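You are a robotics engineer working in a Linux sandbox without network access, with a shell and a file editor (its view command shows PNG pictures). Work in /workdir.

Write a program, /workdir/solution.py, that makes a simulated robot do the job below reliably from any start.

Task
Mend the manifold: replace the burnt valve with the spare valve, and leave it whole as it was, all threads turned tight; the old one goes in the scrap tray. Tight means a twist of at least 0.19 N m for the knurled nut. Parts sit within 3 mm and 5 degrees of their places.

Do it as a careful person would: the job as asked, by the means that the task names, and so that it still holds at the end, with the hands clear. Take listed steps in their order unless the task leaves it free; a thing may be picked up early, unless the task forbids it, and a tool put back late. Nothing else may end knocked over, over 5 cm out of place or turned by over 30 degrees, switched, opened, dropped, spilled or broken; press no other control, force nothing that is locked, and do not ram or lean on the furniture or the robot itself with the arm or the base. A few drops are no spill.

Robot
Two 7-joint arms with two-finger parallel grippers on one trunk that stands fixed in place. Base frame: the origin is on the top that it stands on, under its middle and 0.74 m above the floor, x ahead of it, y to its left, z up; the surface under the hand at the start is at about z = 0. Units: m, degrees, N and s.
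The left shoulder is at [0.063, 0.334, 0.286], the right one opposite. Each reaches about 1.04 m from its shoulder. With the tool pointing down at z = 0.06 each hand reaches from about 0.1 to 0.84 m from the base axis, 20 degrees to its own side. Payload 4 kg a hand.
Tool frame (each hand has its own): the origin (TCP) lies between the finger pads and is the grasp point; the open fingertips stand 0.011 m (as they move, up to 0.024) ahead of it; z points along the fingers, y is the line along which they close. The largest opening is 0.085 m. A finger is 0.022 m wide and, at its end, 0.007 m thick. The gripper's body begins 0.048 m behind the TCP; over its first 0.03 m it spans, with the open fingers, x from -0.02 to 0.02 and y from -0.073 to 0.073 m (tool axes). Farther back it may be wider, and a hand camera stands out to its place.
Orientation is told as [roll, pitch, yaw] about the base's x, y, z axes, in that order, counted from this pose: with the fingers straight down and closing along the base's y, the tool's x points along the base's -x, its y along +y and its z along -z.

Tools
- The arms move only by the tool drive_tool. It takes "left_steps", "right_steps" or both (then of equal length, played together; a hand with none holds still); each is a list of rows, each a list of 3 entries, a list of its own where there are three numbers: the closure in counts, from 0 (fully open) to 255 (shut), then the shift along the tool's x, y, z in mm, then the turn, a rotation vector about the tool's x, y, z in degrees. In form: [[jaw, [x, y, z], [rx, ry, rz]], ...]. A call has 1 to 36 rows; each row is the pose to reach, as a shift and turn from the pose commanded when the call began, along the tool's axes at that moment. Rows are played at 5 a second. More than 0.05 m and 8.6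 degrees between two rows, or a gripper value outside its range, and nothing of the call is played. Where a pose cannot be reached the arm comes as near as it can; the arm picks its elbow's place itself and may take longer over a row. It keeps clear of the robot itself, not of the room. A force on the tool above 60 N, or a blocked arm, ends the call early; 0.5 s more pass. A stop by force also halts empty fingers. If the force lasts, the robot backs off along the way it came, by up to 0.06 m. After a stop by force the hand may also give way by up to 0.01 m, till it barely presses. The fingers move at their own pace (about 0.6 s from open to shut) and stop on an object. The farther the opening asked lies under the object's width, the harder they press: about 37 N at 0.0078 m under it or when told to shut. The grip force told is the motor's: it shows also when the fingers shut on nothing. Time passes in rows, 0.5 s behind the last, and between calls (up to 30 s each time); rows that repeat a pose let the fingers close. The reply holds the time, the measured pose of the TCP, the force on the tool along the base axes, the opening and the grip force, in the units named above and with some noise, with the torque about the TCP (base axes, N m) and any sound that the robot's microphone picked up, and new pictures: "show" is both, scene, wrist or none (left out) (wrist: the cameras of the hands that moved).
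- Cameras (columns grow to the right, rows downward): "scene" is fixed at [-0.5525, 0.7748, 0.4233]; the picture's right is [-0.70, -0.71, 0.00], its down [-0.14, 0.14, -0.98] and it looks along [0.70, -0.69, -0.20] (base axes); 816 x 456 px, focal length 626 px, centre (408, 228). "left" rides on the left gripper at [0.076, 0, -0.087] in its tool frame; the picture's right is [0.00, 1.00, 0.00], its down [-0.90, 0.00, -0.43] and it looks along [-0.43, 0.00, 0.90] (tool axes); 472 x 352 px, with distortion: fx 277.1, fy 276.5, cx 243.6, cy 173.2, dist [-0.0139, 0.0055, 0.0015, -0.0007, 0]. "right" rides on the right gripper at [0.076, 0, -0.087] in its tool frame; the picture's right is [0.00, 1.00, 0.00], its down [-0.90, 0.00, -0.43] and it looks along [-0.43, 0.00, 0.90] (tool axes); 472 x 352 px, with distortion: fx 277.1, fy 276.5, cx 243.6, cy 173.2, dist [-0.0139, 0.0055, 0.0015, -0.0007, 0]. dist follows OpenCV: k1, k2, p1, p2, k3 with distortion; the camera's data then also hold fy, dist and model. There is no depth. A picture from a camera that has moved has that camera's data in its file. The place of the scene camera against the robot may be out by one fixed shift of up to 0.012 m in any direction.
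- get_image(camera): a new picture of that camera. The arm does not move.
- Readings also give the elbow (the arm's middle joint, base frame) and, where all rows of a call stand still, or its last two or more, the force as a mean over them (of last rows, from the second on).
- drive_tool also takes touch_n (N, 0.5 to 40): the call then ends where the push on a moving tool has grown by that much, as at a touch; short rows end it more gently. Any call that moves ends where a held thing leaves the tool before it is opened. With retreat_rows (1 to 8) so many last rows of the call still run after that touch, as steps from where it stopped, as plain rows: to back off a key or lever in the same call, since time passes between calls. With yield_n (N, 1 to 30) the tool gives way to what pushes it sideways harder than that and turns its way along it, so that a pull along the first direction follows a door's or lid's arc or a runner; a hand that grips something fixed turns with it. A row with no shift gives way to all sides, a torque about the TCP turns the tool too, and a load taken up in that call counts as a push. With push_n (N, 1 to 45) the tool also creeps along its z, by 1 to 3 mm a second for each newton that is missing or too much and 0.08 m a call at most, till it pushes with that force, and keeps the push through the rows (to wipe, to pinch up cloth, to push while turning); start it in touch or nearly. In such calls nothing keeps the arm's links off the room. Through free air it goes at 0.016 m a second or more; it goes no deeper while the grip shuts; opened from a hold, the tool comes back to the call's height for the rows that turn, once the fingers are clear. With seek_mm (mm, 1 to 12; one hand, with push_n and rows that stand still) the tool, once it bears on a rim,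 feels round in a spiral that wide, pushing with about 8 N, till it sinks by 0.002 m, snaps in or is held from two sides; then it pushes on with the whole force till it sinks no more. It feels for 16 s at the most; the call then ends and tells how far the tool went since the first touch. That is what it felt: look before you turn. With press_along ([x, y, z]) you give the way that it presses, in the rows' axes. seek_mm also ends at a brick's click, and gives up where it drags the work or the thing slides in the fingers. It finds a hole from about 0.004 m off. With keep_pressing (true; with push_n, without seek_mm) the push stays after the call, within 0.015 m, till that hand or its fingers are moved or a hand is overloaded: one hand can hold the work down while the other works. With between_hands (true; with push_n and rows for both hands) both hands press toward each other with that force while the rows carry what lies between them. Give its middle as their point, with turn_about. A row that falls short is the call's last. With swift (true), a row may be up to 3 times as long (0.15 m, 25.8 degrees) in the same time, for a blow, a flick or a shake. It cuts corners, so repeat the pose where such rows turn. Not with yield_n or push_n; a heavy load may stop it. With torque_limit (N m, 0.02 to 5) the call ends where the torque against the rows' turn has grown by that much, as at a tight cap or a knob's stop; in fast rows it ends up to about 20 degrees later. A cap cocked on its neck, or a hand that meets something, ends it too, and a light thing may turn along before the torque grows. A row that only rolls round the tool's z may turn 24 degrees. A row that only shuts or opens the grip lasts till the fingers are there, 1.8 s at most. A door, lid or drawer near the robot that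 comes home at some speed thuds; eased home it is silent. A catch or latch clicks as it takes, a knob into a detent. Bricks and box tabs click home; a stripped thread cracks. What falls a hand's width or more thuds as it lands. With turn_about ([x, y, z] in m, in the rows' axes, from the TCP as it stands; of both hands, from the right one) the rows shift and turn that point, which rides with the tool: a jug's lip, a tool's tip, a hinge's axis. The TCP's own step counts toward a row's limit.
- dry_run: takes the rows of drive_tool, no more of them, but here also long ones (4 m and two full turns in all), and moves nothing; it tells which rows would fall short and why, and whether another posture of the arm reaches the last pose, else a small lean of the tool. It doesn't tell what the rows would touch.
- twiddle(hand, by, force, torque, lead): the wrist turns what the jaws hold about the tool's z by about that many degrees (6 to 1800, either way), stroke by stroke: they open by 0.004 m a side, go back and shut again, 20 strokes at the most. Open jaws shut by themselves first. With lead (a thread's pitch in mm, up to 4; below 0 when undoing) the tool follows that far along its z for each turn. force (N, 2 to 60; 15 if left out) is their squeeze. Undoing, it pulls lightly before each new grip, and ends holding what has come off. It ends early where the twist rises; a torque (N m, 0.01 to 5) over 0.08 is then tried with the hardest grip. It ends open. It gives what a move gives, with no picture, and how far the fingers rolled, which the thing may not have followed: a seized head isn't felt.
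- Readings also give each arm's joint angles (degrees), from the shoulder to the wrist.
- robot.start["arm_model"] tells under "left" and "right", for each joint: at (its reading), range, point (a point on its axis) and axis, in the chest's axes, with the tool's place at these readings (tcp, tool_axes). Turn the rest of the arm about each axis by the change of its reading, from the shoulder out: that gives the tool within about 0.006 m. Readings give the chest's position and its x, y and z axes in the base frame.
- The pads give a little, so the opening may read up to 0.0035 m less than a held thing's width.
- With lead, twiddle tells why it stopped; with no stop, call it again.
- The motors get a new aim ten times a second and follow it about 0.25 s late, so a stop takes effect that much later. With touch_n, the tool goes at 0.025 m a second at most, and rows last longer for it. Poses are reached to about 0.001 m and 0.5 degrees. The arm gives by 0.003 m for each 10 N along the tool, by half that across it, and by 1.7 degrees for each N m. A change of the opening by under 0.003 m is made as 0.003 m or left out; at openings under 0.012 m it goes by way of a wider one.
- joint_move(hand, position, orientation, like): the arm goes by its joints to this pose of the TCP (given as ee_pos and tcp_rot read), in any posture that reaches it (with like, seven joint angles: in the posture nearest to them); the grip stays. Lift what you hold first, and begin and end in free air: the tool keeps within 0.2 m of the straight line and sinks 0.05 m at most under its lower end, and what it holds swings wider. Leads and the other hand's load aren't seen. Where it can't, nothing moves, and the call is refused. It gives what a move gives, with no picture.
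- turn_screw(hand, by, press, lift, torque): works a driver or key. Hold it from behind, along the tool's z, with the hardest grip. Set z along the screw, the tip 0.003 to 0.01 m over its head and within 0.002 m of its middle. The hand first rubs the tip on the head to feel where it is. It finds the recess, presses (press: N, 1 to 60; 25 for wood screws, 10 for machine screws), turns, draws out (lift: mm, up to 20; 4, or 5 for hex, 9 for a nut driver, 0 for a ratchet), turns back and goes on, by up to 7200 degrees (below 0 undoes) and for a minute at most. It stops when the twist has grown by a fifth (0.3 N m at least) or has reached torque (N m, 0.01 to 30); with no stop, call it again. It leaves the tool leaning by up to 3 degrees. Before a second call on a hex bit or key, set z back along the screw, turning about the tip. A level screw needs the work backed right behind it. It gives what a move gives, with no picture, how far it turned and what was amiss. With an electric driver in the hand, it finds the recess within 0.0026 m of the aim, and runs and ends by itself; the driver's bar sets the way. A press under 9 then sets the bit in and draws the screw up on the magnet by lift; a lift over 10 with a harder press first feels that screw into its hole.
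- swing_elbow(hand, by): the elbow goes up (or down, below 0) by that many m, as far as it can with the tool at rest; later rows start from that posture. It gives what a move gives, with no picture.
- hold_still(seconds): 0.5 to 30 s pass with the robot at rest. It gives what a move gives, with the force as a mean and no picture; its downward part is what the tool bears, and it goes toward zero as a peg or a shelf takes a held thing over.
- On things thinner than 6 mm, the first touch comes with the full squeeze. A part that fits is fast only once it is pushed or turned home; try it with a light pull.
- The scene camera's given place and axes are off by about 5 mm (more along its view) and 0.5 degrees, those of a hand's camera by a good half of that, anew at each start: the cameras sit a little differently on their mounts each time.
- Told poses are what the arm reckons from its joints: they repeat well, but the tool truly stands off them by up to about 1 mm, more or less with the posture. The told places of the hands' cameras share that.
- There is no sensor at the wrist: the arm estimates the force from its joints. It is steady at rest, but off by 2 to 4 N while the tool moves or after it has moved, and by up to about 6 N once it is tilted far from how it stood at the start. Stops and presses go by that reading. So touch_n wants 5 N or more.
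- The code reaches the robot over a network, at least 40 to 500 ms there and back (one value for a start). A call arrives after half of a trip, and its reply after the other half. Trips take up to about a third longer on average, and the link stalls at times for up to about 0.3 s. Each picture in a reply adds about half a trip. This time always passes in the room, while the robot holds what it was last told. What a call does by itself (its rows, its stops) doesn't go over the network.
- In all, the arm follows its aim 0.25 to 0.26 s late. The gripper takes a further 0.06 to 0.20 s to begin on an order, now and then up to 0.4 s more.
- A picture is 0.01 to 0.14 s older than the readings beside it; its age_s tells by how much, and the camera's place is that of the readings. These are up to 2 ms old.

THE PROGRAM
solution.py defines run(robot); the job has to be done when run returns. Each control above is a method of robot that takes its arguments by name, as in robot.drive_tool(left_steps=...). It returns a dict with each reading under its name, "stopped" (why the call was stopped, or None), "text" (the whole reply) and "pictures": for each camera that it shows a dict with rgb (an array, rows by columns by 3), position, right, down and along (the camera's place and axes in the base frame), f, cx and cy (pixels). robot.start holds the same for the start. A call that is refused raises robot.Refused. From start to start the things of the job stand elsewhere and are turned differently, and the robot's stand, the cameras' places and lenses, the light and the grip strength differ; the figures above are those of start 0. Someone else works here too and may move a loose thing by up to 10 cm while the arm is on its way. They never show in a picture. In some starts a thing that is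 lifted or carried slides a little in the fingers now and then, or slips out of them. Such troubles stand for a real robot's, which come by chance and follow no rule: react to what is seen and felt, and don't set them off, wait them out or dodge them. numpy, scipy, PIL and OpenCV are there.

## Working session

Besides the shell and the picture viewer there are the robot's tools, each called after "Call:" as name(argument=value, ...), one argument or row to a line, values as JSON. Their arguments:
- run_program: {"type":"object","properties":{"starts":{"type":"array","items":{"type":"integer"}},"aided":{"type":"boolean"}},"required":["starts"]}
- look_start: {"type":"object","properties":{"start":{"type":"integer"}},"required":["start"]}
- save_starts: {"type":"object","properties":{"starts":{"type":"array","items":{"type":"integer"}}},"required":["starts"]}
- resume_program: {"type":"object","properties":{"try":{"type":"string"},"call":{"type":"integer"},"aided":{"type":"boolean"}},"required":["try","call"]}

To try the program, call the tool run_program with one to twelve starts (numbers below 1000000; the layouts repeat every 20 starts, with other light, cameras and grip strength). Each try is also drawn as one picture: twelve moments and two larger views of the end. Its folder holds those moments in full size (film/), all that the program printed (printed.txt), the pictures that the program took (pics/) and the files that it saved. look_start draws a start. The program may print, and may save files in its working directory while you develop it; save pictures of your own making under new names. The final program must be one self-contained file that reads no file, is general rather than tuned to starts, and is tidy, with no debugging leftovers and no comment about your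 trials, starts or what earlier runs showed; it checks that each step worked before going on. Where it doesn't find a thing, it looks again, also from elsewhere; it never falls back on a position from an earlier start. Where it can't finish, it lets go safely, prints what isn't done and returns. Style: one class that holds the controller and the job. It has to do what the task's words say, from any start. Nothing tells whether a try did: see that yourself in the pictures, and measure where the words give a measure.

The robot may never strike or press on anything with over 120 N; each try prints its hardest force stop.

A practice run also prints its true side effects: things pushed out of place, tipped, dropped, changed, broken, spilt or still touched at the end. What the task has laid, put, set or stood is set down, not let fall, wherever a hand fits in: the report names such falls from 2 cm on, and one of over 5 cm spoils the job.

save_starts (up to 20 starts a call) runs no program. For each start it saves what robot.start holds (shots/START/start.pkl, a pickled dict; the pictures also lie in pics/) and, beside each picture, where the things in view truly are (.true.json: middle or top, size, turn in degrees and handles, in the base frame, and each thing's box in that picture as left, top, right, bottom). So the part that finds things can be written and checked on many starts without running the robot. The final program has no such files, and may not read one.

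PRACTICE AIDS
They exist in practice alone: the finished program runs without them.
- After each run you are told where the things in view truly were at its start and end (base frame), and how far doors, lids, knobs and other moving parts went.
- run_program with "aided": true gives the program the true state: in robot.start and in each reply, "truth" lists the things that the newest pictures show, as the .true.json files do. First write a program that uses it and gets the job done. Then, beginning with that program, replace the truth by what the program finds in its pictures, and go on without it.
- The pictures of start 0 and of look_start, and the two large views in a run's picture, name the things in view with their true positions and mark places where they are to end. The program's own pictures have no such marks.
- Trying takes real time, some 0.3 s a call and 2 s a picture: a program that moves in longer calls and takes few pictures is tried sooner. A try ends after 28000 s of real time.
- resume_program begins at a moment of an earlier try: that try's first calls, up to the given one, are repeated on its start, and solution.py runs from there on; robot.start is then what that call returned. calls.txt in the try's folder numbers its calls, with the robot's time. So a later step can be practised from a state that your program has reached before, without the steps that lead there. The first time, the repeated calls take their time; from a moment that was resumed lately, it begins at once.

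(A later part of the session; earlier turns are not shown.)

Call:
run_program(
  starts=[2,3,4,5,6,7,9,10,12,14,16,17],
  aided=true,
)

```text
start 2: the program ran to its end; ended at 126 s after 129 calls; force stops 0; side effects: none; picture: runs/008_start2/film.png
truly, at the start (base frame, m): grey valve middle [0.24, -0.161, 0.037], turned -90.0 degrees; spare valve middle [0.224, -0.343, 0.009], turned -28.0 degrees; feed plate middle [0.24, -0.144, 0.07], turned -90.0 degrees; grey valve middle [0.24, -0.161, 0.087], turned -90.0 degrees; end cover middle [0.24, -0.15, 0.104], turned -90.0 degrees; knurled nut middle [0.24, -0.122, 0.12], turned -90.0 degrees; knurled nut middle [0.24, -0.178, 0.12], turned -90.0 degrees; burnt valve middle [0.24, -0.161, 0.053], turned -90.0 degrees; scrap tray top [0.27, 0.1, 0.004], turned -90.0 degrees; valve leaflet middle [0.533, -0.007, 0.133], turned -91.0 degrees; scrap tray middle [0.27, 0.1, 0.015], turned -90.0 degrees
truly, at the end (base frame, m): grey valve middle [0.24, -0.161, 0.037], turned -90.0 degrees; spare valve middle [0.26, -0.351, 0.009], turned -90.0 degrees; feed plate middle [0.24, -0.144, 0.07], turned -90.0 degrees; grey valve middle [0.24, -0.161, 0.087], turned -90.0 degrees; end cover middle [0.24, -0.15, 0.104], turned -90.0 degrees; knurled nut middle [0.24, -0.122, 0.12], turned -90.0 degrees; knurled nut middle [0.24, -0.178, 0.12], turned -90.0 degrees; burnt valve middle [0.24, -0.161, 0.053], turned -90.0 degrees; scrap tray top [0.27, 0.1, 0.004], turned -90.0 degrees; valve leaflet middle [0.533, -0.007, 0.133], turned -91.0 degrees
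 16.5  
107 go e[ 0.8 -1.5  0. ] 103.5 [0.2808, -0.3415, 0.0258] [0.0, 0.1, 90.0] F [-0.1, -0.3, 0.7] T 0.07 o 0.0421 38.3 q 70.2 16.4 stopped in row 6 (left hand): the force on the tool changed by as much as was asked; the commanded pose now lies on the row's line, as far along as the tool got 
108 grip e[ 0.1  0.1 -0.3] 105.2 [0.2801, -0.3399, 0.0255] [0.0, 0.1, 90.0] F [-0.3, -0.7, 1.2] T 0.01 o 0.054 0.0 q 70.2 16.4  
109 go e[0.4 0.1 0.3] 106.7 [0.2804, -0.3399, 0.1803] [0.0, 0.1, 90.0] F [0.5, 0.1, -0.7] T 0.06 o 0.054 0.1 q 71.3 17.9  
111 go e[-0.3  0.3 -0.1] 108.0 [0.2797, -0.3412, 0.1799] [0.0, 0.2, 90.0] F [0.7, 0.1, 0.0] T 0.03 o 0.0599 0.1 q 71.4 17.9  
      moved spare valve [0.28, -0.352, 0.163] [0.281, -0.352, 0.009] -90.0 0
114 go e[-0.2 -0.2 -0.1] 108.8 [0.2808, -0.3417, 0.1799] [0.0, 0.2, 90.0] F [-0.1, 0.2, 0.0] T -0.01 o 0.0599 0.1 q 71.6 18.2  
116 go e[ 0.5 -0.3  0.1] 110.3 [0.2815, -0.3418, 0.0701] [0.0, 0.2, 90.0] F [-0.1, 0.2, 0.5] T 0.01 o 0.0599 0.1 q 70.3 16.7  
118 go e[ 0.5 -0.2  0.1] 111.5 [0.2815, -0.3417, 0.0261] [0.0, 0.2, 90.0] F [0.4, 0.7, 1.9] T 0.09 o 0.0599 0.0 q 70.2 16.5  
119 grip e[ 0.2 -0.1  0.1] 113.2 [0.2812, -0.3416, 0.0261] [0.0, 0.2, 90.0] F [0.3, 0.9, 1.5] T 0.06 o 0.0421 38.7 q 70.2 16.5  
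120 go e[-0.2  0.4 -0.5] 115.4 [0.2808, -0.3411, 0.1795] [0.0, 0.0, 90.0] F [0.4, 0.0, -1.1] T 0.05 o 0.0421 38.7 q 71.5 18.2  
      held lift spare valve spare valve [10.9 -0.2 17.5] -90.0 0
122 go e[-0.2  0.6 -0.3] 117.8 [0.2398, -0.1494, 0.1797] [0.0, 0.3, 90.0] F [0.0, -1.7, -0.3] T -0.04 o 0.0421 38.5 q 64.4 16.7  
      held carry spare valve [10.5 -0.2 17.8] -90.0 0
124 go e[ 0.  -0.3 -0.5] 119.8 [0.26, -0.3403, 0.1795] [0.0, 0.2, 90.0] F [0.2, -0.5, 0.0] T 0.05 o 0.0421 38.7 q 72.5 15.8  
      held carry spare valve [10.6 -0.  17.5] -90.0 0
126 go e[ 0.6 -0.9  1. ] 121.3 [0.2606, -0.3409, 0.037] [-0.1, 0.3, 90.0] F [-0.6, -0.5, -0.3] T -0.07 o 0.0421 39.0 q 71.6 14.6  
127 go e[ 0.7 -0.8  0. ] 123.0 [0.2607, -0.3408, 0.0259] [0.0, 0.2, 90.0] F [-0.7, 0.1, 1.3] T -0.02 o 0.0421 38.7 q 71.6 14.6 stopped in row 6 (left hand): the force on the tool changed by as much as was asked; the commanded pose now lies on the row's line, as far along as the tool got 
128 grip e[ 0.2 -0.5 -0.1] 124.1 [0.2602, -0.3405, 0.0258] [0.0, 0.2, 90.0] F [-0.4, -0.4, 0.4] T -0.05 o 0.054 0.0 q 71.6 14.6  
129 go e[-0.1  0.5 -0.1] 125.7 [0.2599, -0.3395, 0.1799] [0.0, 0.3, 90.0] F [-0.2, -0.7, 1.7] T 0.01 o 0.054 0.0 q 72.4 15.7  
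END

start 3: the program ran to its end; ended at 123 s after 129 calls; force stops 0; side effects: none; picture: runs/008_start3/film.png
truly, at the start (base frame, m): grey valve middle [0.19, -0.061, 0.037], turned -90.0 degrees; spare valve middle [0.288, -0.257, 0.009], turned -108.0 degrees; feed plate middle [0.19, -0.044, 0.07], turned -90.0 degrees; grey valve middle [0.19, -0.061, 0.087], turned -90.0 degrees; end cover middle [0.19, -0.05, 0.104], turned -90.0 degrees; knurled nut middle [0.19, -0.022, 0.12], turned -90.0 degrees; knurled nut middle [0.19, -0.078, 0.12], turned -90.0 degrees; burnt valve middle [0.19, -0.061, 0.053], turned -90.0 degrees; scrap tray top [0.22, 0.2, 0.004], turned -90.0 degrees; valve leaflet middle [0.473, 0.071, 0.133], turned -86.0 degrees; scrap tray middle [0.22, 0.2, 0.015], turned -90.0 degrees
truly, at the end (base frame, m): grey valve middle [0.19, -0.061, 0.037], turned -90.0 degrees; spare valve middle [0.21, -0.251, 0.009], turned -90.0 degrees; feed plate middle [0.19, -0.044, 0.07], turned -90.0 degrees; grey valve middle [0.19, -0.061, 0.087], turned -90.0 degrees; end cover middle [0.19, -0.05, 0.104], turned -90.0 degrees; knurled nut middle [0.19, -0.022, 0.12], turned -90.0 degrees; knurled nut middle [0.19, -0.078, 0.12], turned -90.0 degrees; burnt valve middle [0.19, -0.061, 0.053], turned -90.0 degrees; scrap tray top [0.22, 0.2, 0.004], turned -90.0 degrees; valve leaflet middle [0.473, 0.071, 0.133], turned -86.0 degrees
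3 q 69.3 11.3  
107 go e[0.7 0.7 0. ] 101.9 [0.2307, -0.2393, 0.0257] [-0.1, 0.0, 90.1] F [-0.4, -0.2, 0.0] T 0.02 o 0.0418 36.7 q 69.4 11.2 stopped in row 5 (left hand): the force on the tool changed by as much as was asked; the commanded pose now lies on the row's line, as far along as the tool got 
108 grip e[ 0.7  0.7 -0.1] 102.9 [0.2307, -0.2393, 0.0256] [-0.1, 0.0, 90.1] F [-0.6, -0.2, -0.1] T 0.01 o 0.0539 0.1 q 69.4 11.2  
109 go e[0.4 1.3 1.1] 104.2 [0.2304, -0.2387, 0.1811] [-0.1, 0.1, 90.1] F [0.0, -0.8, -0.8] T -0.01 o 0.0539 0.1 q 68.8 12.2  
111 go e[0.2 1.  0.2] 105.5 [0.2312, -0.2385, 0.1802] [-0.1, 0.0, 90.1] F [-0.9, -1.6, 0.1] T -0.06 o 0.0601 0.0 q 68.7 12.3  
      moved spare valve [0.231, -0.25, 0.162] [0.231, -0.249, 0.009] -90.0 0
114 go e[0.4 0.7 0.2] 106.4 [0.2314, -0.2378, 0.1802] [-0.1, 0.0, 90.1] F [-1.7, -1.1, 0.4] T 0.03 o 0.0601 0.0 q 68.7 12.3  
116 go e[0.8 0.2 0.1] 107.7 [0.2318, -0.2383, 0.0701] [-0.1, 0.0, 90.1] F [0.2, -0.7, -0.1] T 0.01 o 0.0601 0.1 q 68.7 11.2  
118 go e[ 0.1  0.3 -0.1] 108.9 [0.2311, -0.2382, 0.0259] [-0.1, 0.0, 90.1] F [1.0, -0.7, 1.5] T 0.04 o 0.0601 0.0 q 68.9 10.7  
119 grip e[ 0.   0.5 -0.3] 110.6 [0.231, -0.238, 0.0257] [0.0, 0.0, 90.1] F [1.3, -0.8, 2.0] T 0.03 o 0.0418 36.5 q 68.8 10.7  
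120 go e[0.4 0.4 0.1] 112.9 [0.2314, -0.2381, 0.1801] [-0.1, 0.0, 90.1] F [1.1, -1.9, -1.1] T 0.03 o 0.0418 36.9 q 68.3 11.9  
      held lift spare valve spare valve [10.9  0.4 17.1] -90.0 0
122 go e[ 0.6 -0.2 -0.2] 115.2 [0.1906, -0.0502, 0.1798] [-0.1, -0.1, 90.1] F [1.0, 0.2, 0.1] T 0.11 o 0.0418 37.0 q 62.3 13.6  
      held carry spare valve [10.8  0.6 16.8] -90.0 0
124 go e[ 0.1  0.6 -0.3] 117.6 [0.2101, -0.2394, 0.1797] [-0.1, 0.0, 90.1] F [1.7, 0.7, -1.5] T 0.02 o 0.0418 36.8 q 70.1 9.7  
      held carry spare valve [11.6  0.1 16.7] -90.0 0
126 go e[ 0.1  0.  -0.4] 119.1 [0.2101, -0.24, 0.0356] [-0.1, 0.0, 90.1] F [-0.3, 0.5, -1.0] T 0.01 o 0.0418 36.3 q 70.9 8.9  
127 go e[0.1 0.3 0. ] 120.8 [0.2101, -0.2397, 0.0258] [0.0, 0.0, 90.1] F [0.1, -1.5, 0.6] T -0.01 o 0.0418 36.4 q 70.9 8.8 stopped in row 6 (left hand): the force on the tool changed by as much as was asked; the commanded pose now lies on the row's line, as far along as the tool got 
128 grip e[0.1 0.3 0. ] 121.8 [0.2101, -0.2397, 0.0258] [0.0, 0.0, 90.1] F [-0.3, -0.9, 0.0] T -0.03 o 0.0539 0.0 q 70.9 8.8  
129 go e[0.3 0.8 0.1] 123.1 [0.2103, -0.2392, 0.1801] [0.0, 0.1, 90.1] F [0.7, -0.7, -1.4] T -0.02 o 0.0539 0.1 q 70.2 10.0  
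END

start 4: the program ran to its end; ended at 141 s after 129 calls; force stops 0; side effects: none; picture: runs/008_start4/film.png
truly, at the start (base frame, m): grey valve middle [0.24, -0.061, 0.037], turned -90.0 degrees; spare valve middle [0.185, -0.271, 0.009], turned 85.0 degrees; feed plate middle [0.24, -0.044, 0.07], turned -90.0 degrees; grey valve middle [0.24, -0.061, 0.087], turned -90.0 degrees; end cover middle [0.24, -0.05, 0.104], turned -90.0 degrees; knurled nut middle [0.24, -0.022, 0.12], turned -90.0 degrees; knurled nut middle [0.24, -0.078, 0.12], turned -90.0 degrees; burnt valve middle [0.24, -0.061, 0.053], turned -90.0 degrees; valve leaflet middle [0.55, -0.107, 0.133], turned -90.0 degrees; scrap tray middle [0.27, 0.2, 0.015], turned -90.0 degrees
truly, at the end (base frame, m): grey valve middle [0.24, -0.061, 0.037], turned -90.0 degrees; spare valve middle [0.261, -0.251, 0.009], turned -90.0 degrees; feed plate middle [0.24, -0.044, 0.07], turned -90.0 degrees; grey valve middle [0.24, -0.061, 0.087], turned -90.0 degrees; end cover middle [0.24, -0.05, 0.104], turned -90.0 degrees; knurled nut middle [0.24, -0.022, 0.12], turned -90.0 degrees; knurled nut middle [0.24, -0.078, 0.12], turned -90.0 degrees; burnt valve middle [0.24, -0.061, 0.053], turned -90.0 degrees; valve leaflet middle [0.55, -0.107, 0.133], turned -90.0 degrees
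 35.7 q 55.3 3.0  
107 go e[ 0.3 -0.4  0. ] 116.9 [0.2803, -0.2404, 0.026] [0.0, 0.1, 90.0] F [-1.5, -0.7, 0.0] T -0.05 o 0.0422 35.2 q 55.4 2.9 stopped in row 5 (left hand): the force on the tool changed by as much as was asked; the commanded pose now lies on the row's line, as far along as the tool got 
108 grip e[0.5 0.5 0.2] 118.0 [0.2805, -0.2395, 0.0262] [0.0, 0.1, 90.0] F [-1.0, -0.4, 0.9] T -0.09 o 0.0541 0.2 q 55.3 2.9  
109 go e[0.1 0.6 0.1] 119.5 [0.2801, -0.2394, 0.1801] [0.0, 0.1, 90.0] F [0.8, -0.2, 1.1] T -0.09 o 0.0541 0.0 q 55.5 7.1  
111 go e[-0.2  0.5  0.5] 120.8 [0.2798, -0.239, 0.1805] [0.0, 0.1, 90.0] F [-0.2, -0.8, 1.4] T 0.03 o 0.0598 0.1 q 55.5 7.1  
      moved spare valve [0.28, -0.25, 0.162] [0.281, -0.25, 0.009] -90.0 0
114 go e[-0.1  0.2  0.4] 122.1 [0.2809, -0.2393, 0.1804] [0.0, 0.1, 90.0] F [-0.1, -0.8, 1.6] T -0.04 o 0.0598 0.1 q 55.5 7.2  
116 go e[0.1 0.3 0.5] 123.7 [0.2811, -0.2392, 0.0705] [0.0, 0.1, 90.0] F [-0.3, 0.1, 1.9] T -0.07 o 0.0605 0.2 q 54.9 3.9  
118 go e[ 0.  -0.3  0. ] 125.3 [0.281, -0.2398, 0.026] [0.0, 0.1, 90.0] F [-1.0, 1.0, 1.9] T 0.17 o 0.0598 0.2 q 55.4 3.1  
119 grip e[-0.1 -0.1  0.2] 127.1 [0.2809, -0.2396, 0.0262] [0.0, 0.1, 90.0] F [-1.2, 1.1, 1.8] T 0.02 o 0.0422 36.0 q 55.4 3.0  
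120 go e[-0.2  0.6  0.3] 129.4 [0.2808, -0.2389, 0.1803] [0.0, 0.1, 90.0] F [-0.9, 0.6, 0.5] T -0.01 o 0.0422 35.8 q 55.5 7.3  
      held lift spare valve spare valve [11.1 -0.2 18.3] -90.0 0
122 go e[-0.1  0.6  0.5] 131.6 [0.2399, -0.0494, 0.1805] [-0.1, 0.2, 90.0] F [0.6, -0.2, 1.8] T -0.26 o 0.0422 35.4 q 37.9 6.1  
      held carry spare valve [10.5 -0.1 17.5] -90.0 0
124 go e[ 0.3 -0.2  0.3] 133.7 [0.2603, -0.2402, 0.1803] [-0.1, 0.1, 90.0] F [-0.3, 0.3, 0.2] T -0.14 o 0.0422 35.7 q 56.9 4.9  
      held carry spare valve [10.8  0.3 17.3] -90.0 0
126 go e[ 0.3 -1.1  1. ] 135.4 [0.2603, -0.2411, 0.037] [-0.1, 0.2, 89.9] F [-0.1, -0.7, 1.7] T -0.03 o 0.0422 35.4 q 56.8 0.9  
127 go e[0.4 0.  0. ] 137.2 [0.2604, -0.24, 0.0265] [-0.1, 0.1, 90.0] F [-1.5, -1.0, 2.3] T -0.14 o 0.0422 36.0 q 57.0 0.7 stopped in row 5 (left hand): the force on the tool changed by as much as was asked; the commanded pose now lies on the row's line, as far along as the tool got 
128 grip e[ 0.4 -0.2 -0.1] 138.3 [0.2604, -0.2402, 0.0264] [-0.1, 0.1, 90.0] F [-1.5, -1.2, 2.0] T -0.15 o 0.0541 0.0 q 57.0 0.7  
129 go e[-0.3  0.1 -1.4] 140.6 [0.2597, -0.2399, 0.1786] [-0.1, 0.1, 90.0] F [-0.8, 0.0, 0.9] T -0.12 o 0.0541 0.0 q 56.9 4.9  
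END

start 5: the program ran to its end; ended at 135 s after 129 calls; force stops 0; side effects: none; picture: runs/008_start5/film.png
truly, at the start (base frame, m): grey valve middle [0.24, -0.061, 0.037], turned -90.0 degrees; spare valve middle [0.123, -0.183, 0.009], turned 129.0 degrees; feed plate middle [0.24, -0.044, 0.07], turned -90.0 degrees; grey valve middle [0.24, -0.061, 0.087], turned -90.0 degrees; end cover middle [0.24, -0.05, 0.104], turned -90.0 degrees; knurled nut middle [0.24, -0.022, 0.12], turned -90.0 degrees; knurled nut middle [0.24, -0.078, 0.12], turned -90.0 degrees; burnt valve middle [0.24, -0.061, 0.053], turned -90.0 degrees; scrap tray top [0.27, 0.2, 0.004], turned -90.0 degrees; valve leaflet middle [0.498, 0.047, 0.133], turned -72.0 degrees; scrap tray middle [0.27, 0.2, 0.015], turned -90.0 degrees
truly, at the end (base frame, m): grey valve middle [0.24, -0.061, 0.037], turned -90.0 degrees; spare valve middle [0.26, -0.251, 0.009], turned -90.0 degrees; feed plate middle [0.24, -0.044, 0.07], turned -90.0 degrees; grey valve middle [0.24, -0.061, 0.087], turned -90.0 degrees; end cover middle [0.24, -0.05, 0.104], turned -90.0 degrees; knurled nut middle [0.24, -0.022, 0.12], turned -90.0 degrees; knurled nut middle [0.24, -0.078, 0.12], turned -90.0 degrees; burnt valve middle [0.24, -0.061, 0.053], turned -90.0 degrees; scrap tray top [0.27, 0.2, 0.004], turned -90.0 degrees; valve leaflet middle [0.498, 0.047, 0.133], turned -72.0 degrees
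 q 67.7 19.7  
107 go e[ 0.5 -1.5  0. ] 111.0 [0.2805, -0.2415, 0.0261] [0.1, 0.0, 90.1] F [-0.6, -1.3, 0.9] T 0.14 o 0.0422 41.8 q 67.6 19.7 stopped in row 5 (left hand): the force on the tool changed by as much as was asked; the commanded pose now lies on the row's line, as far along as the tool got 
108 grip e[0.2 0.2 0. ] 112.8 [0.2802, -0.2398, 0.0261] [0.1, 0.0, 90.1] F [-0.4, -1.3, 1.0] T 0.16 o 0.054 0.0 q 67.6 19.7  
109 go e[ 0.6  0.7 -0.8] 114.3 [0.2806, -0.2393, 0.1792] [0.1, 0.0, 90.1] F [0.4, -0.6, -0.2] T 0.12 o 0.054 0.0 q 67.1 19.7  
111 go e[ 0.4 -0.2 -0.6] 115.8 [0.2804, -0.2387, 0.1794] [0.1, 0.1, 90.1] F [0.4, -0.5, 0.2] T 0.11 o 0.06 0.1 q 67.1 19.8  
      moved spare valve [0.28, -0.249, 0.162] [0.281, -0.251, 0.009] -90.0 0
114 go e[ 0.4 -0.2 -0.4] 117.0 [0.2814, -0.2407, 0.1796] [0.1, 0.1, 90.1] F [-0.2, -0.3, 1.3] T 0.03 o 0.06 0.1 q 67.1 19.8  
116 go e[ 0.3  0.5 -1.2] 118.6 [0.2813, -0.24, 0.0688] [0.1, 0.0, 90.1] F [0.9, -0.7, 0.3] T 0.19 o 0.06 0.0 q 66.9 19.2  
118 go e[ 0.2 -0.1 -1.4] 120.1 [0.2812, -0.2406, 0.0246] [0.1, 0.0, 90.1] F [-0.2, -0.7, 1.0] T 0.13 o 0.06 0.0 q 66.9 19.0  
119 grip e[-0.1 -0.1 -0.7] 121.8 [0.2809, -0.2406, 0.0253] [0.1, 0.1, 90.1] F [-0.6, -1.0, 2.4] T 0.06 o 0.0422 41.3 q 66.8 19.0  
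120 go e[ 0.  -0.2 -0.5] 124.1 [0.281, -0.2407, 0.1795] [0.1, 0.0, 90.1] F [-1.3, -1.9, -0.6] T 0.08 o 0.0422 41.6 q 67.3 20.0  
      held lift spare valve spare valve [10.3 -0.  17.5] -90.0 0
122 go e[-0.3  0.5 -1.2] 126.1 [0.2397, -0.0495, 0.1788] [0.1, 0.0, 90.1] F [-0.4, -0.9, -0.4] T 0.02 o 0.0422 41.9 q 60.4 23.0  
      held carry spare valve [10.5 -0.3 16.8] -90.0 0
124 go e[-0.5 -0.2 -1.1] 128.2 [0.2595, -0.2402, 0.1789] [0.1, 0.1, 90.1] F [-0.8, 0.0, -0.7] T 0.07 o 0.0422 41.5 q 68.9 17.8  
      held carry spare valve [ 9.8 -0.5 16.9] -90.0 0
126 go e[ 0.7 -0.3 -1. ] 129.8 [0.2607, -0.2403, 0.035] [0.1, 0.1, 90.1] F [-0.5, -0.3, 0.2] T 0.11 o 0.0422 42.2 q 68.6 17.1  
127 go e[ 0.5 -0.9  0. ] 131.6 [0.2605, -0.2409, 0.0256] [0.1, 0.1, 90.0] F [0.0, -1.7, -0.3] T 0.25 o 0.0422 41.6 q 68.6 17.0 stopped in row 6 (left hand): the force on the tool changed by as much as was asked; the commanded pose now lies on the row's line, as far along as the tool got 
128 grip e[-0.2  0.   0.2] 132.7 [0.2598, -0.24, 0.0258] [0.1, 0.1, 90.0] F [0.2, -0.8, 0.3] T 0.16 o 0.054 0.1 q 68.6 17.0  
129 go e[-0.1  0.4 -1.6] 134.8 [0.2599, -0.2396, 0.1784] [0.2, 0.0, 90.1] F [-0.1, 0.1, -0.3] T 0.05 o 0.054 0.1 q 68.2 17.2  
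END

start 6: the program ran to its end; ended at 152 s after 147 calls; force stops 0; side effects: none; picture: runs/008_start6/film.png
truly, at the start (base frame, m): grey valve middle [0.24, -0.111, 0.037], turned -90.0 degrees; spare valve middle [0.189, -0.26, 0.009], turned 149.0 degrees; feed plate middle [0.24, -0.094, 0.07], turned -90.0 degrees; grey valve middle [0.24, -0.111, 0.087], turned -90.0 degrees; end cover middle [0.24, -0.1, 0.104], turned -90.0 degrees; knurled nut middle [0.24, -0.072, 0.12], turned -90.0 degrees; knurled nut middle [0.24, -0.128, 0.12], turned -90.0 degrees; burnt valve middle [0.24, -0.111, 0.053], turned -90.0 degrees; scrap tray top [0.27, 0.15, 0.004], turned -90.0 degrees; valve leaflet middle [0.505, -0.026, 0.133], turned -73.0 degrees; scrap tray middle [0.27, 0.15, 0.015], turned -90.0 degrees
truly, at the end (base frame, m): grey valve middle [0.24, -0.111, 0.037], turned -90.0 degrees; spare valve middle [0.261, -0.301, 0.009], turned -90.0 degrees; feed plate middle [0.24, -0.094, 0.07], turned -90.0 degrees; grey valve middle [0.24, -0.111, 0.087], turned -90.0 degrees; end cover middle [0.24, -0.1, 0.104], turned -90.0 degrees; knurled nut middle [0.24, -0.072, 0.12], turned -90.0 degrees; knurled nut middle [0.24, -0.128, 0.12], turned -90.0 degrees; burnt valve middle [0.24, -0.111, 0.053], turned -90.0 degrees; scrap tray top [0.27, 0.15, 0.004], turned -90.0 degrees; valve leaflet middle [0.505, -0.026, 0.133], turned -73.0 degrees
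5 go e[ 0.4 -0.8  0. ] 127.9 [0.2804, -0.2908, 0.0265] [-0.2, 0.1, 89.9] F [1.4, 0.7, 1.6] T -0.1 o 0.042 44.1 q 67.9 16.1 stopped in row 5 (left hand): the force on the tool changed by as much as was asked; the commanded pose now lies on the row's line, as far along as the tool got 
126 grip e[ 0.6 -0.1 -0.2] 128.9 [0.2806, -0.2901, 0.0263] [-0.2, 0.1, 89.9] F [-0.1, -1.1, -0.9] T -0.02 o 0.0539 0.1 q 67.8 16.2  
127 go e[ 0.3  0.1 -0.9] 131.2 [0.2803, -0.2899, 0.1791] [-0.2, 0.1, 89.9] F [0.2, -0.6, 0.2] T 0.12 o 0.0539 0.0 q 68.0 17.0  
129 go e[-0.2 -0.1 -1.3] 132.4 [0.2798, -0.2906, 0.1787] [-0.2, 0.0, 89.9] F [0.7, -0.1, -0.5] T 0.09 o 0.0601 0.0 q 68.1 17.0  
      moved spare valve [0.28, -0.301, 0.162] [0.281, -0.3, 0.009] -90.0 0
132 go e[-0.5 -0.5 -1.2] 133.6 [0.2805, -0.29, 0.1788] [-0.2, 0.1, 89.9] F [0.1, -0.6, -0.8] T 0.01 o 0.0601 0.0 q 68.0 17.0  
134 go e[ 0.8 -0.2  0.4] 135.0 [0.2818, -0.2897, 0.0704] [-0.2, 0.1, 90.0] F [-0.8, 0.6, -0.2] T 0.02 o 0.0601 0.0 q 67.5 16.2  
136 go e[-0.1  0.  -0.3] 136.6 [0.2809, -0.2895, 0.0257] [-0.2, 0.0, 90.0] F [0.3, 0.5, 0.1] T 0.02 o 0.0601 0.1 q 67.6 15.9  
137 grip e[-0.1  0.2 -0.5] 138.3 [0.2809, -0.2893, 0.0255] [-0.1, 0.0, 90.0] F [0.7, 0.3, 0.5] T -0.01 o 0.042 44.8 q 67.5 15.9  
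138 go e[-0.1 -0.1 -0.5] 140.6 [0.2809, -0.2896, 0.1795] [-0.1, 0.0, 89.9] F [1.3, 0.2, -0.6] T -0.03 o 0.042 44.9 q 67.8 16.9  
      held lift spare valve spare valve [11.4 -1.1 17.5] -90.0 0
140 go e[ 0.6  0.  -0.5] 142.6 [0.2406, -0.1, 0.1795] [-0.2, 0.1, 90.0] F [3.1, -1.4, -1.0] T -0.04 o 0.042 44.5 q 59.8 17.2  
      held carry spare valve [11.   0.7 17.5] -90.0 0
142 go e[ 0.1  0.1 -0.7] 145.2 [0.2601, -0.2899, 0.1793] [-0.2, 0.0, 89.9] F [-0.4, -0.3, 0.4] T 0.09 o 0.042 45.1 q 69.4 15.1  
      held carry spare valve [11.1 -0.9 16.3] -90.0 0
144 go e[ 0.7 -0.3  1.1] 146.8 [0.2607, -0.2903, 0.0371] [-0.2, 0.1, 90.0] F [1.6, 0.3, 0.2] T -0.04 o 0.042 44.9 q 69.0 14.0  
145 go e[ 0.5 -1.   0. ] 148.6 [0.2605, -0.291, 0.0254] [-0.1, 0.0, 89.9] F [0.0, 0.1, -0.8] T -0.16 o 0.042 44.2 q 69.1 13.9 stopped in row 6 (left hand): the force on the tool changed by as much as was asked; the commanded pose now lies on the row's line, as far along as the tool got 
146 grip e[ 0.6 -0.2  0.1] 149.7 [0.2606, -0.2902, 0.0255] [-0.1, 0.0, 89.9] F [1.2, -0.2, -0.4] T 0.07 o 0.0539 0.0 q 69.0 14.0  
147 go e[ 0.2  0.4 -0.7] 151.9 [0.2602, -0.2896, 0.1793] [-0.1, 0.0, 89.9] F [0.6, 0.2, 1.5] T -0.03 o 0.0539 0.2 q 69.2 14.9  
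END

start 7: the program ran to its end; ended at 168 s after 129 calls; force stops 0; side effects: none; picture: runs/008_start7/film.png
truly, at the start (base frame, m): grey valve middle [0.24, -0.061, 0.037], turned -90.0 degrees; spare valve middle [0.143, -0.213, 0.009], turned 22.0 degrees; feed plate middle [0.24, -0.044, 0.07], turned -90.0 degrees; grey valve middle [0.24, -0.061, 0.087], turned -90.0 degrees; end cover middle [0.24, -0.05, 0.104], turned -90.0 degrees; knurled nut middle [0.24, -0.022, 0.12], turned -90.0 degrees; knurled nut middle [0.24, -0.078, 0.12], turned -90.0 degrees; burnt valve middle [0.24, -0.061, 0.053], turned -90.0 degrees; scrap tray top [0.27, 0.2, 0.004], turned -90.0 degrees; valve leaflet middle [0.575, -0.088, 0.133], turned -85.0 degrees; scrap tray middle [0.27, 0.2, 0.015], turned -90.0 degrees
truly, at the end (base frame, m): grey valve middle [0.24, -0.061, 0.037], turned -90.0 degrees; spare valve middle [0.26, -0.251, 0.009], turned -90.0 degrees; feed plate middle [0.24, -0.044, 0.07], turned -90.0 degrees; grey valve middle [0.24, -0.061, 0.087], turned -90.0 degrees; end cover middle [0.24, -0.05, 0.104], turned -90.0 degrees; knurled nut middle [0.24, -0.022, 0.12], turned -90.0 degrees; knurled nut middle [0.24, -0.078, 0.12], turned -90.0 degrees; burnt valve middle [0.24, -0.061, 0.053], turned -90.0 degrees; scrap tray top [0.27, 0.2, 0.004], turned -90.0 degrees; valve leaflet middle [0.575, -0.088, 0.133], turned -85.0 degrees
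[0.3, 0.3, 0.3] T 0.15 o 0.042 40.7 q 57.0 5.7  
107 go e[ 0.6 -0.1  0. ] 137.8 [0.2806, -0.2401, 0.0263] [0.1, 0.2, 89.8] F [-0.7, -0.3, 2.2] T 0.14 o 0.042 40.9 q 57.1 5.6 stopped in row 5 (left hand): the force on the tool changed by as much as was asked; the commanded pose now lies on the row's line, as far along as the tool got 
108 grip e[-0.4  0.  -0.3] 139.2 [0.2796, -0.24, 0.026] [0.1, 0.2, 89.8] F [0.5, -0.3, 1.9] T 0.1 o 0.054 0.0 q 57.2 5.5  
109 go e[-0.4  0.6  0.6] 140.9 [0.2796, -0.2394, 0.1806] [0.1, 0.2, 89.8] F [0.4, -0.5, 1.6] T 0.07 o 0.054 0.1 q 57.1 9.2  
111 go e[-0.2 -0.2 -0.3] 142.6 [0.2798, -0.2397, 0.1797] [0.1, 0.2, 89.8] F [0.5, -0.8, 2.0] T 0.05 o 0.06 0.1 q 57.2 9.2  
      moved spare valve [0.28, -0.25, 0.162] [0.28, -0.25, 0.009] -90.0 0
114 go e[-0.2 -0.2 -0.2] 144.8 [0.2798, -0.2397, 0.1798] [0.1, 0.2, 89.8] F [0.6, -0.8, 2.0] T 0.05 o 0.06 0.0 q 57.2 9.2  
116 go e[ 0.1 -0.1 -0.4] 147.0 [0.2801, -0.2396, 0.0696] [0.1, 0.1, 89.9] F [1.4, -1.0, 2.4] T 0.04 o 0.06 0.1 q 57.2 6.9  
118 go e[-0.5  0.2  0.2] 149.2 [0.2795, -0.2393, 0.0262] [0.0, 0.2, 89.8] F [0.9, -0.8, 2.1] T -0.04 o 0.06 0.0 q 57.6 6.1  
119 grip e[-0.3  0.5  0.2] 151.2 [0.2797, -0.239, 0.0262] [0.2, 0.2, 89.8] F [0.5, -0.3, 4.0] T -0.08 o 0.042 40.2 q 57.5 6.2  
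120 go e[-0.3  0.4 -0.3] 153.7 [0.2797, -0.2391, 0.1797] [0.1, 0.1, 89.8] F [0.3, -1.2, -0.5] T -0.01 o 0.042 40.3 q 56.9 9.0  
      held lift spare valve spare valve [10.9 -0.4 17.7] -90.0 0
122 go e[-0.  -0.9 -0.2] 156.9 [0.24, -0.0509, 0.1798] [0.1, 0.1, 89.8] F [1.8, -0.9, 1.0] T -0.07 o 0.042 40.4 q 41.7 9.5  
      held carry spare valve [11.1 -0.1 17.8] -90.0 0
124 go e[ 0.4 -0.2  0.4] 160.1 [0.2604, -0.2402, 0.1804] [0.0, 0.2, 89.8] F [1.1, -1.9, -0.2] T 0.06 o 0.042 41.1 q 58.5 7.2  
      held carry spare valve [ 9.7  0.4 18.4] -90.0 0
126 go e[0.6 0.1 0.4] 162.4 [0.2606, -0.2399, 0.0364] [0.0, 0.2, 89.8] F [0.6, -0.2, -1.8] T -0.07 o 0.042 40.4 q 58.4 3.4  
127 go e[-0.1 -0.2  0. ] 164.3 [0.2599, -0.2402, 0.0264] [0.1, 0.1, 89.8] F [1.8, -0.1, 2.4] T 0.07 o 0.042 40.9 q 58.6 3.2 stopped in row 5 (left hand): the force on the tool changed by as much as was asked; the commanded pose now lies on the row's line, as far along as the tool got 
128 grip e[0.3 1.  0. ] 165.7 [0.2603, -0.239, 0.0264] [0.1, 0.1, 89.8] F [1.8, -0.1, 1.5] T 0.08 o 0.054 0.0 q 58.5 3.2  
129 go e[ 0.3  0.1 -0.7] 168.1 [0.2603, -0.2399, 0.1793] [0.1, 0.1, 89.8] F [1.4, -1.7, 1.7] T -0.02 o 0.054 0.0 q 58.4 7.0  
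END

start 9: the program ran to its end; ended at 149 s after 138 calls; force stops 0; side effects: none; picture: runs/008_start9/film.png
truly, at the start (base frame, m): grey valve middle [0.19, -0.16, 0.037], turned -90.0 degrees; spare valve middle [0.234, -0.307, 0.009], turned -39.0 degrees; feed plate middle [0.19, -0.144, 0.07], turned -90.0 degrees; grey valve middle [0.19, -0.161, 0.087], turned -90.0 degrees; end cover middle [0.19, -0.15, 0.104], turned -90.0 degrees; knurled nut middle [0.19, -0.122, 0.12], turned -90.0 degrees; knurled nut middle [0.19, -0.178, 0.12], turned -90.0 degrees; burnt valve middle [0.19, -0.16, 0.053], turned -90.0 degrees; scrap tray top [0.22, 0.1, 0.004], turned -90.0 degrees; valve leaflet middle [0.551, -0.14, 0.133], turned -96.0 degrees; scrap tray middle [0.22, 0.1, 0.015], turned -90.0 degrees
truly, at the end (base frame, m): grey valve middle [0.19, -0.16, 0.037], turned -90.0 degrees; spare valve middle [0.21, -0.351, 0.009], turned -90.0 degrees; feed plate middle [0.19, -0.144, 0.07], turned -90.0 degrees; grey valve middle [0.19, -0.161, 0.087], turned -90.0 degrees; end cover middle [0.19, -0.15, 0.104], turned -90.0 degrees; knurled nut middle [0.19, -0.122, 0.12], turned -90.0 degrees; knurled nut middle [0.19, -0.178, 0.12], turned -90.0 degrees; burnt valve middle [0.19, -0.16, 0.053], turned -90.0 degrees; valve leaflet middle [0.551, -0.14, 0.133], turned -96.0 degrees
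go e[ 0.2 -0.7  0. ] 123.4 [0.2302, -0.3407, 0.0256] [-0.1, 0.1, 90.0] F [-1.8, -0.9, 0.4] T -0.06 o 0.042 42.5 q 79.8 19.7 stopped in row 6 (left hand): the force on the tool changed by as much as was asked; the commanded pose now lies on the row's line, as far along as the tool got 
117 grip e[-0.3 -0.1 -0.1] 124.5 [0.2297, -0.3401, 0.0255] [0.0, 0.1, 90.1] F [-1.0, -1.7, 0.0] T 0.03 o 0.0539 0.1 q 79.9 19.7  
118 go e[-0.4 -0.   0.8] 126.0 [0.2296, -0.34, 0.1808] [-0.1, 0.2, 90.1] F [-1.3, 0.3, -0.1] T 0.05 o 0.0539 0.1 q 78.3 17.2  
120 go e[ 0.2  0.6 -0.3] 127.3 [0.2302, -0.3389, 0.1797] [0.0, 0.1, 90.1] F [-1.4, 0.5, 0.9] T 0.0 o 0.0601 0.2 q 78.2 17.4  
      moved spare valve [0.23, -0.35, 0.163] [0.23, -0.351, 0.009] -90.0 0
123 go e[-0.6  0.1 -0.4] 128.6 [0.2294, -0.3404, 0.1796] [-0.1, 0.1, 90.1] F [-1.7, 0.6, 0.8] T 0.05 o 0.0601 0.0 q 78.2 17.2  
125 go e[-0.1  0.4  0.3] 130.4 [0.2299, -0.3401, 0.0703] [0.0, 0.1, 90.0] F [-0.6, 0.7, 0.3] T 0.14 o 0.0601 0.1 q 79.2 18.6  
127 go e[-0.3 -0.  -0.2] 132.0 [0.2297, -0.3405, 0.0258] [0.0, 0.1, 90.1] F [-1.4, 0.3, 1.2] T -0.02 o 0.0601 0.1 q 79.8 19.6  
128 grip e[-0.2  0.3 -0.4] 133.8 [0.2298, -0.3402, 0.0256] [-0.1, 0.1, 90.1] F [-1.1, 0.7, 1.4] T -0.02 o 0.042 42.9 q 79.8 19.6  
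129 go e[-0.7  0.1 -0.5] 136.0 [0.2293, -0.3404, 0.1795] [-0.1, 0.1, 90.1] F [-0.4, -0.7, -0.7] T -0.1 o 0.042 42.4 q 78.2 17.1  
      held lift spare valve spare valve [10.6 -0.7 17.5] -90.0 0
131 go e[ 0.9 -0.4 -0.4] 139.0 [0.1909, -0.1504, 0.1796] [-0.1, 0.1, 90.1] F [-0.4, -0.8, -0.3] T -0.1 o 0.042 42.8 q 84.7 23.4  
      held carry spare valve [10.6 -0.1 17.6] -90.0 0
133 go e[-0.1  0.3  0.3] 142.0 [0.2099, -0.3397, 0.1803] [-0.1, 0.1, 90.1] F [-1.1, -0.8, -1.4] T 0.0 o 0.042 42.9 q 80.1 15.9  
      held carry spare valve [10.3 -0.1 17.3] -90.0 0
135 go e[-0.3 -0.4  1.1] 143.9 [0.2097, -0.3404, 0.0371] [-0.1, 0.2, 90.0] F [-0.5, 0.2, 0.2] T -0.01 o 0.042 42.2 q 81.5 18.1  
136 go e[-0.7 -0.3  0. ] 145.8 [0.2093, -0.3403, 0.0257] [-0.1, 0.2, 90.1] F [-2.3, 0.9, 1.0] T -0.08 o 0.042 42.6 q 81.5 18.0 stopped in row 6 (left hand): the force on the tool changed by as much as was asked; the commanded pose now lies on the row's line, as far along as the tool got 
137 grip e[-0.7 -0.3  0. ] 146.9 [0.2093, -0.3403, 0.0257] [-0.1, 0.2, 90.1] F [-2.0, -0.3, 0.3] T -0.09 o 0.0539 0.1 q 81.5 18.0  
138 go e[ 0.   0.4 -0.7] 148.4 [0.21, -0.3396, 0.1793] [0.0, 0.0, 90.1] F [-1.3, 0.0, -1.1] T 0.01 o 0.0539 0.2 q 80.0 15.8  
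END

start 10: the program ran to its end; ended at 29 s after 33 calls; force stops 0; side effects: none; picture: runs/008_start10/film.png
truly, at the start (base frame, m): grey valve middle [0.24, -0.161, 0.037], turned -90.0 degrees; spare valve middle [0.304, -0.355, 0.009], turned 105.0 degrees; feed plate middle [0.24, -0.144, 0.07], turned -90.0 degrees; grey valve middle [0.24, -0.161, 0.087], turned -90.0 degrees; end cover middle [0.24, -0.15, 0.104], turned -90.0 degrees; knurled nut middle [0.24, -0.122, 0.12], turned -90.0 degrees; knurled nut middle [0.24, -0.178, 0.12], turned -90.0 degrees; burnt valve middle [0.24, -0.161, 0.053], turned -90.0 degrees; scrap tray top [0.27, 0.1, 0.004], turned -90.0 degrees; valve leaflet middle [0.602, -0.209, 0.133], turned -101.0 degrees; scrap tray middle [0.27, 0.1, 0.015], turned -90.0 degrees
truly, at the end (base frame, m): grey valve middle [0.24, -0.161, 0.037], turned -90.0 degrees; spare valve middle [0.304, -0.355, 0.009], turned 105.0 degrees; feed plate middle [0.24, -0.144, 0.07], turned -90.0 degrees; grey valve middle [0.24, -0.161, 0.087], turned -90.0 degrees; end cover middle [0.24, -0.15, 0.104], turned -90.0 degrees; knurled nut middle [0.24, -0.122, 0.12], turned -90.0 degrees; knurled nut middle [0.24, -0.178, 0.12], turned -90.0 degrees; burnt valve middle [0.24, -0.161, 0.053], turned -90.0 degrees; scrap tray top [0.27, 0.1, 0.004], turned -90.0 degrees; scrap tray middle [0.27, 0.1, 0.015], turned -90.0 degrees; valve leaflet middle [0.602, -0.209, 0.133], turned -101.0 degrees
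1 go e[-0.2  0.2  0.2] 0.8 [0.5429, -0.0247, 0.3302] [-0.1, -0.1, 0.0] F [-0.2, -0.3, -0.3] T 0.1 o 0.0851 0.0 q 32.7 140.7  
2 go e[0.4 0.3 0.1] 1.6 [0.3878, -0.3807, 0.3301] [0.1, 0.0, 0.0] F [0.1, -1.2, -0.4] T -0.04 o 0.0851 0.0 q 107.9 139.5  
3 go e[ 46.1 135.9 -24.2] 3.7 [0.3761, -0.4141, 0.3358] [0.0, -0.4, 53.7] F [1.2, -1.0, 0.9] T 0.23 o 0.0851 0.1 q 117.0 175.6  
6 go e[-0.5  0.6 -0.5] 7.0 [0.2695, 0.0006, 0.3495] [-0.1, 0.1, 90.0] F [0.6, 0.7, 0.5] T 0.06 o 0.0851 0.0 q 55.7 32.2  
8 go e[0.1 0.1 0.8] 10.2 [0.2701, -0.2499, 0.3508] [0.1, 0.1, 89.8] F [-0.4, 0.9, 0.2] T -0.02 o 0.0851 0.0 q 69.6 19.9  
10 go e[-0.4 -0.4 -1. ] 13.9 [0.2396, -0.1504, 0.179] [0.1, -0.1, 9.9] F [1.3, 0.9, 1.1] T 0.09 o 0.0851 0.0 q 58.0 90.6  
12 go e[ 0.4  0.  -0.1] 16.8 [0.2404, -0.15, 0.1799] [0.0, 0.1, 90.2] F [0.2, 0.5, 0.1] T 0.05 o 0.0851 0.0 q 70.0 21.3  
14 go e[ 0.   0.2 -0.4] 19.7 [0.24, -0.1498, 0.1796] [-0.3, -0.1, 170.3] F [0.2, 0.8, 0.3] T -0.08 o 0.0851 0.1 q 82.3 -48.6  
16 go e[-0.1 -0.5 -1. ] 22.4 [0.2399, -0.1505, 0.179] [0.0, 0.0, -119.8] F [-0.4, 0.5, 0.3] T 0.0 o 0.0851 0.1 q 92.5 -109.0  
18 go e[ 0.  -0.4 -0.1] 26.9 [0.24, -0.1504, 0.2499] [0.1, 0.1, 90.0] F [0.1, 1.2, -0.1] T -0.06 o 0.0851 0.0 q 71.3 22.4  
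reach [('l', 0, 20), ('l', 180, -20), ('r', 0, 0), ('r', 0, -20), ('r', 0, 20)]
END

start 12: the program ran to its end; ended at 162 s after 129 calls; force stops 0; side effects: none; picture: runs/008_start12/film.png
truly, at the start (base frame, m): grey valve middle [0.24, -0.16, 0.037], turned -90.0 degrees; spare valve middle [0.253, -0.308, 0.009], turned 43.0 degrees; feed plate middle [0.24, -0.144, 0.07], turned -90.0 degrees; grey valve middle [0.24, -0.161, 0.087], turned -90.0 degrees; end cover middle [0.24, -0.15, 0.104], turned -90.0 degrees; knurled nut middle [0.24, -0.122, 0.12], turned -90.0 degrees; knurled nut middle [0.24, -0.178, 0.12], turned -90.0 degrees; burnt valve middle [0.24, -0.16, 0.053], turned -90.0 degrees; scrap tray top [0.27, 0.1, 0.004], turned -90.0 degrees; valve leaflet middle [0.573, 0.031, 0.133], turned -88.0 degrees; scrap tray middle [0.27, 0.1, 0.015], turned -90.0 degrees
truly, at the end (base frame, m): grey valve middle [0.24, -0.16, 0.037], turned -90.0 degrees; spare valve middle [0.26, -0.351, 0.009], turned -90.0 degrees; feed plate middle [0.24, -0.144, 0.07], turned -90.0 degrees; grey valve middle [0.24, -0.161, 0.087], turned -90.0 degrees; end cover middle [0.24, -0.15, 0.104], turned -90.0 degrees; knurled nut middle [0.24, -0.122, 0.12], turned -90.0 degrees; knurled nut middle [0.24, -0.178, 0.12], turned -90.0 degrees; burnt valve middle [0.24, -0.16, 0.053], turned -90.0 degrees; scrap tray top [0.27, 0.1, 0.004], turned -90.0 degrees
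o e[ 0.4 -1.1  0. ] 134.6 [0.2804, -0.3411, 0.0262] [-0.1, 0.0, 89.8] F [0.2, -0.8, -0.7] T 0.05 o 0.0421 44.7 q 70.0 16.1 stopped in row 5 (left hand): the force on the tool changed by as much as was asked; the commanded pose now lies on the row's line, as far along as the tool got 
108 grip e[ 0.3 -0.   0. ] 135.8 [0.2803, -0.34, 0.0262] [-0.1, 0.1, 89.8] F [-1.3, -1.1, 0.0] T 0.06 o 0.0538 0.0 q 69.9 16.0  
109 go e[ 0.  -0.2 -0.5] 137.6 [0.28, -0.3402, 0.1795] [-0.1, 0.1, 89.8] F [-1.1, -0.3, 0.4] T 0.04 o 0.0538 0.0 q 71.3 17.9  
111 go e[-0.2 -0.1 -0.1] 139.4 [0.2788, -0.3396, 0.1799] [-0.1, 0.1, 89.8] F [-1.7, -1.4, -0.4] T -0.06 o 0.0601 0.1 q 71.3 17.7  
      moved spare valve [0.279, -0.35, 0.162] [0.28, -0.35, 0.009] -90.0 0
114 go e[-0.3 -0.   0. ] 141.3 [0.2797, -0.3395, 0.18] [-0.1, 0.1, 89.8] F [-0.2, -1.0, -0.6] T -0.04 o 0.0601 0.0 q 71.2 17.8  
116 go e[ 0.4 -0.  -0. ] 143.4 [0.2804, -0.3395, 0.07] [-0.1, 0.1, 89.8] F [-2.3, -0.7, -0.7] T 0.0 o 0.0601 0.0 q 70.0 16.3  
118 go e[ 0.2 -0.5  0.4] 145.4 [0.2802, -0.34, 0.0264] [-0.1, 0.1, 89.8] F [-0.5, -0.7, 0.8] T 0.0 o 0.0601 0.1 q 70.0 16.0  
119 grip e[ 0.  -0.2  0.2] 147.1 [0.28, -0.3397, 0.0262] [-0.1, 0.0, 89.8] F [-1.9, -0.9, 0.3] T 0.01 o 0.0421 44.6 q 70.0 16.0  
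120 go e[ 0.1  0.1 -0.6] 149.5 [0.2801, -0.3394, 0.1794] [-0.1, -0.1, 89.8] F [1.2, -0.2, -1.3] T -0.09 o 0.0421 44.4 q 71.3 17.9  
      held lift spare valve spare valve [10.6  0.1 17.4] -90.0 0
122 go e[0.5 0.3 0.2] 152.5 [0.2405, -0.1497, 0.1802] [-0.2, 0.1, 89.9] F [-1.5, -0.6, 0.4] T 0.0 o 0.0421 44.5 q 62.9 15.3  
      held carry spare valve [11.3  0.5 18.2] -90.0 0
124 go e[ 0.  -0.7  0.7] 155.3 [0.26, -0.3407, 0.1807] [-0.2, 0.0, 89.8] F [1.1, 1.1, -0.9] T -0.08 o 0.0421 44.1 q 72.4 15.6  
      held carry spare valve [10.3  0.  18.7] -90.0 0
126 go e[ 0.2 -0.3 -0. ] 157.6 [0.2602, -0.3403, 0.036] [-0.2, 0.0, 89.9] F [0.6, 1.9, -2.0] T -0.06 o 0.0421 44.6 q 71.2 14.0  
127 go e[-0.1 -0.1  0. ] 159.4 [0.2599, -0.3401, 0.0264] [-0.1, 0.0, 89.8] F [-0.5, -0.4, 0.8] T -0.07 o 0.0421 44.6 q 71.2 14.0 stopped in row 5 (left hand): the force on the tool changed by as much as was asked; the commanded pose now lies on the row's line, as far along as the tool got 
128 grip e[-0.1 -0.  -0.1] 160.7 [0.2599, -0.34, 0.0263] [-0.1, 0.1, 89.8] F [-0.8, -1.1, 0.4] T 0.02 o 0.0538 0.1 q 71.2 14.0  
129 go e[-0.3  0.2 -0.2] 162.3 [0.2597, -0.3398, 0.1798] [-0.1, 0.1, 89.8] F [1.1, -0.6, -1.7] T 0.01 o 0.0538 0.1 q 72.3 15.6  
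END

start 14: the program ran to its end; ended at 162 s after 129 calls; force stops 0; side effects: none; picture: runs/008_start14/film.png
truly, at the start (base frame, m): grey valve middle [0.24, -0.16, 0.037], turned -90.0 degrees; spare valve middle [0.206, -0.295, 0.009], turned -149.0 degrees; feed plate middle [0.24, -0.144, 0.07], turned -90.0 degrees; grey valve middle [0.24, -0.161, 0.087], turned -90.0 degrees; end cover middle [0.24, -0.15, 0.104], turned -90.0 degrees; knurled nut middle [0.24, -0.122, 0.12], turned -90.0 degrees; knurled nut middle [0.24, -0.178, 0.12], turned -90.0 degrees; burnt valve middle [0.24, -0.16, 0.053], turned -90.0 degrees; scrap tray top [0.27, 0.1, 0.004], turned -90.0 degrees; valve leaflet middle [0.6, -0.011, 0.133], turned -105.0 degrees; scrap tray middle [0.27, 0.1, 0.015], turned -90.0 degrees
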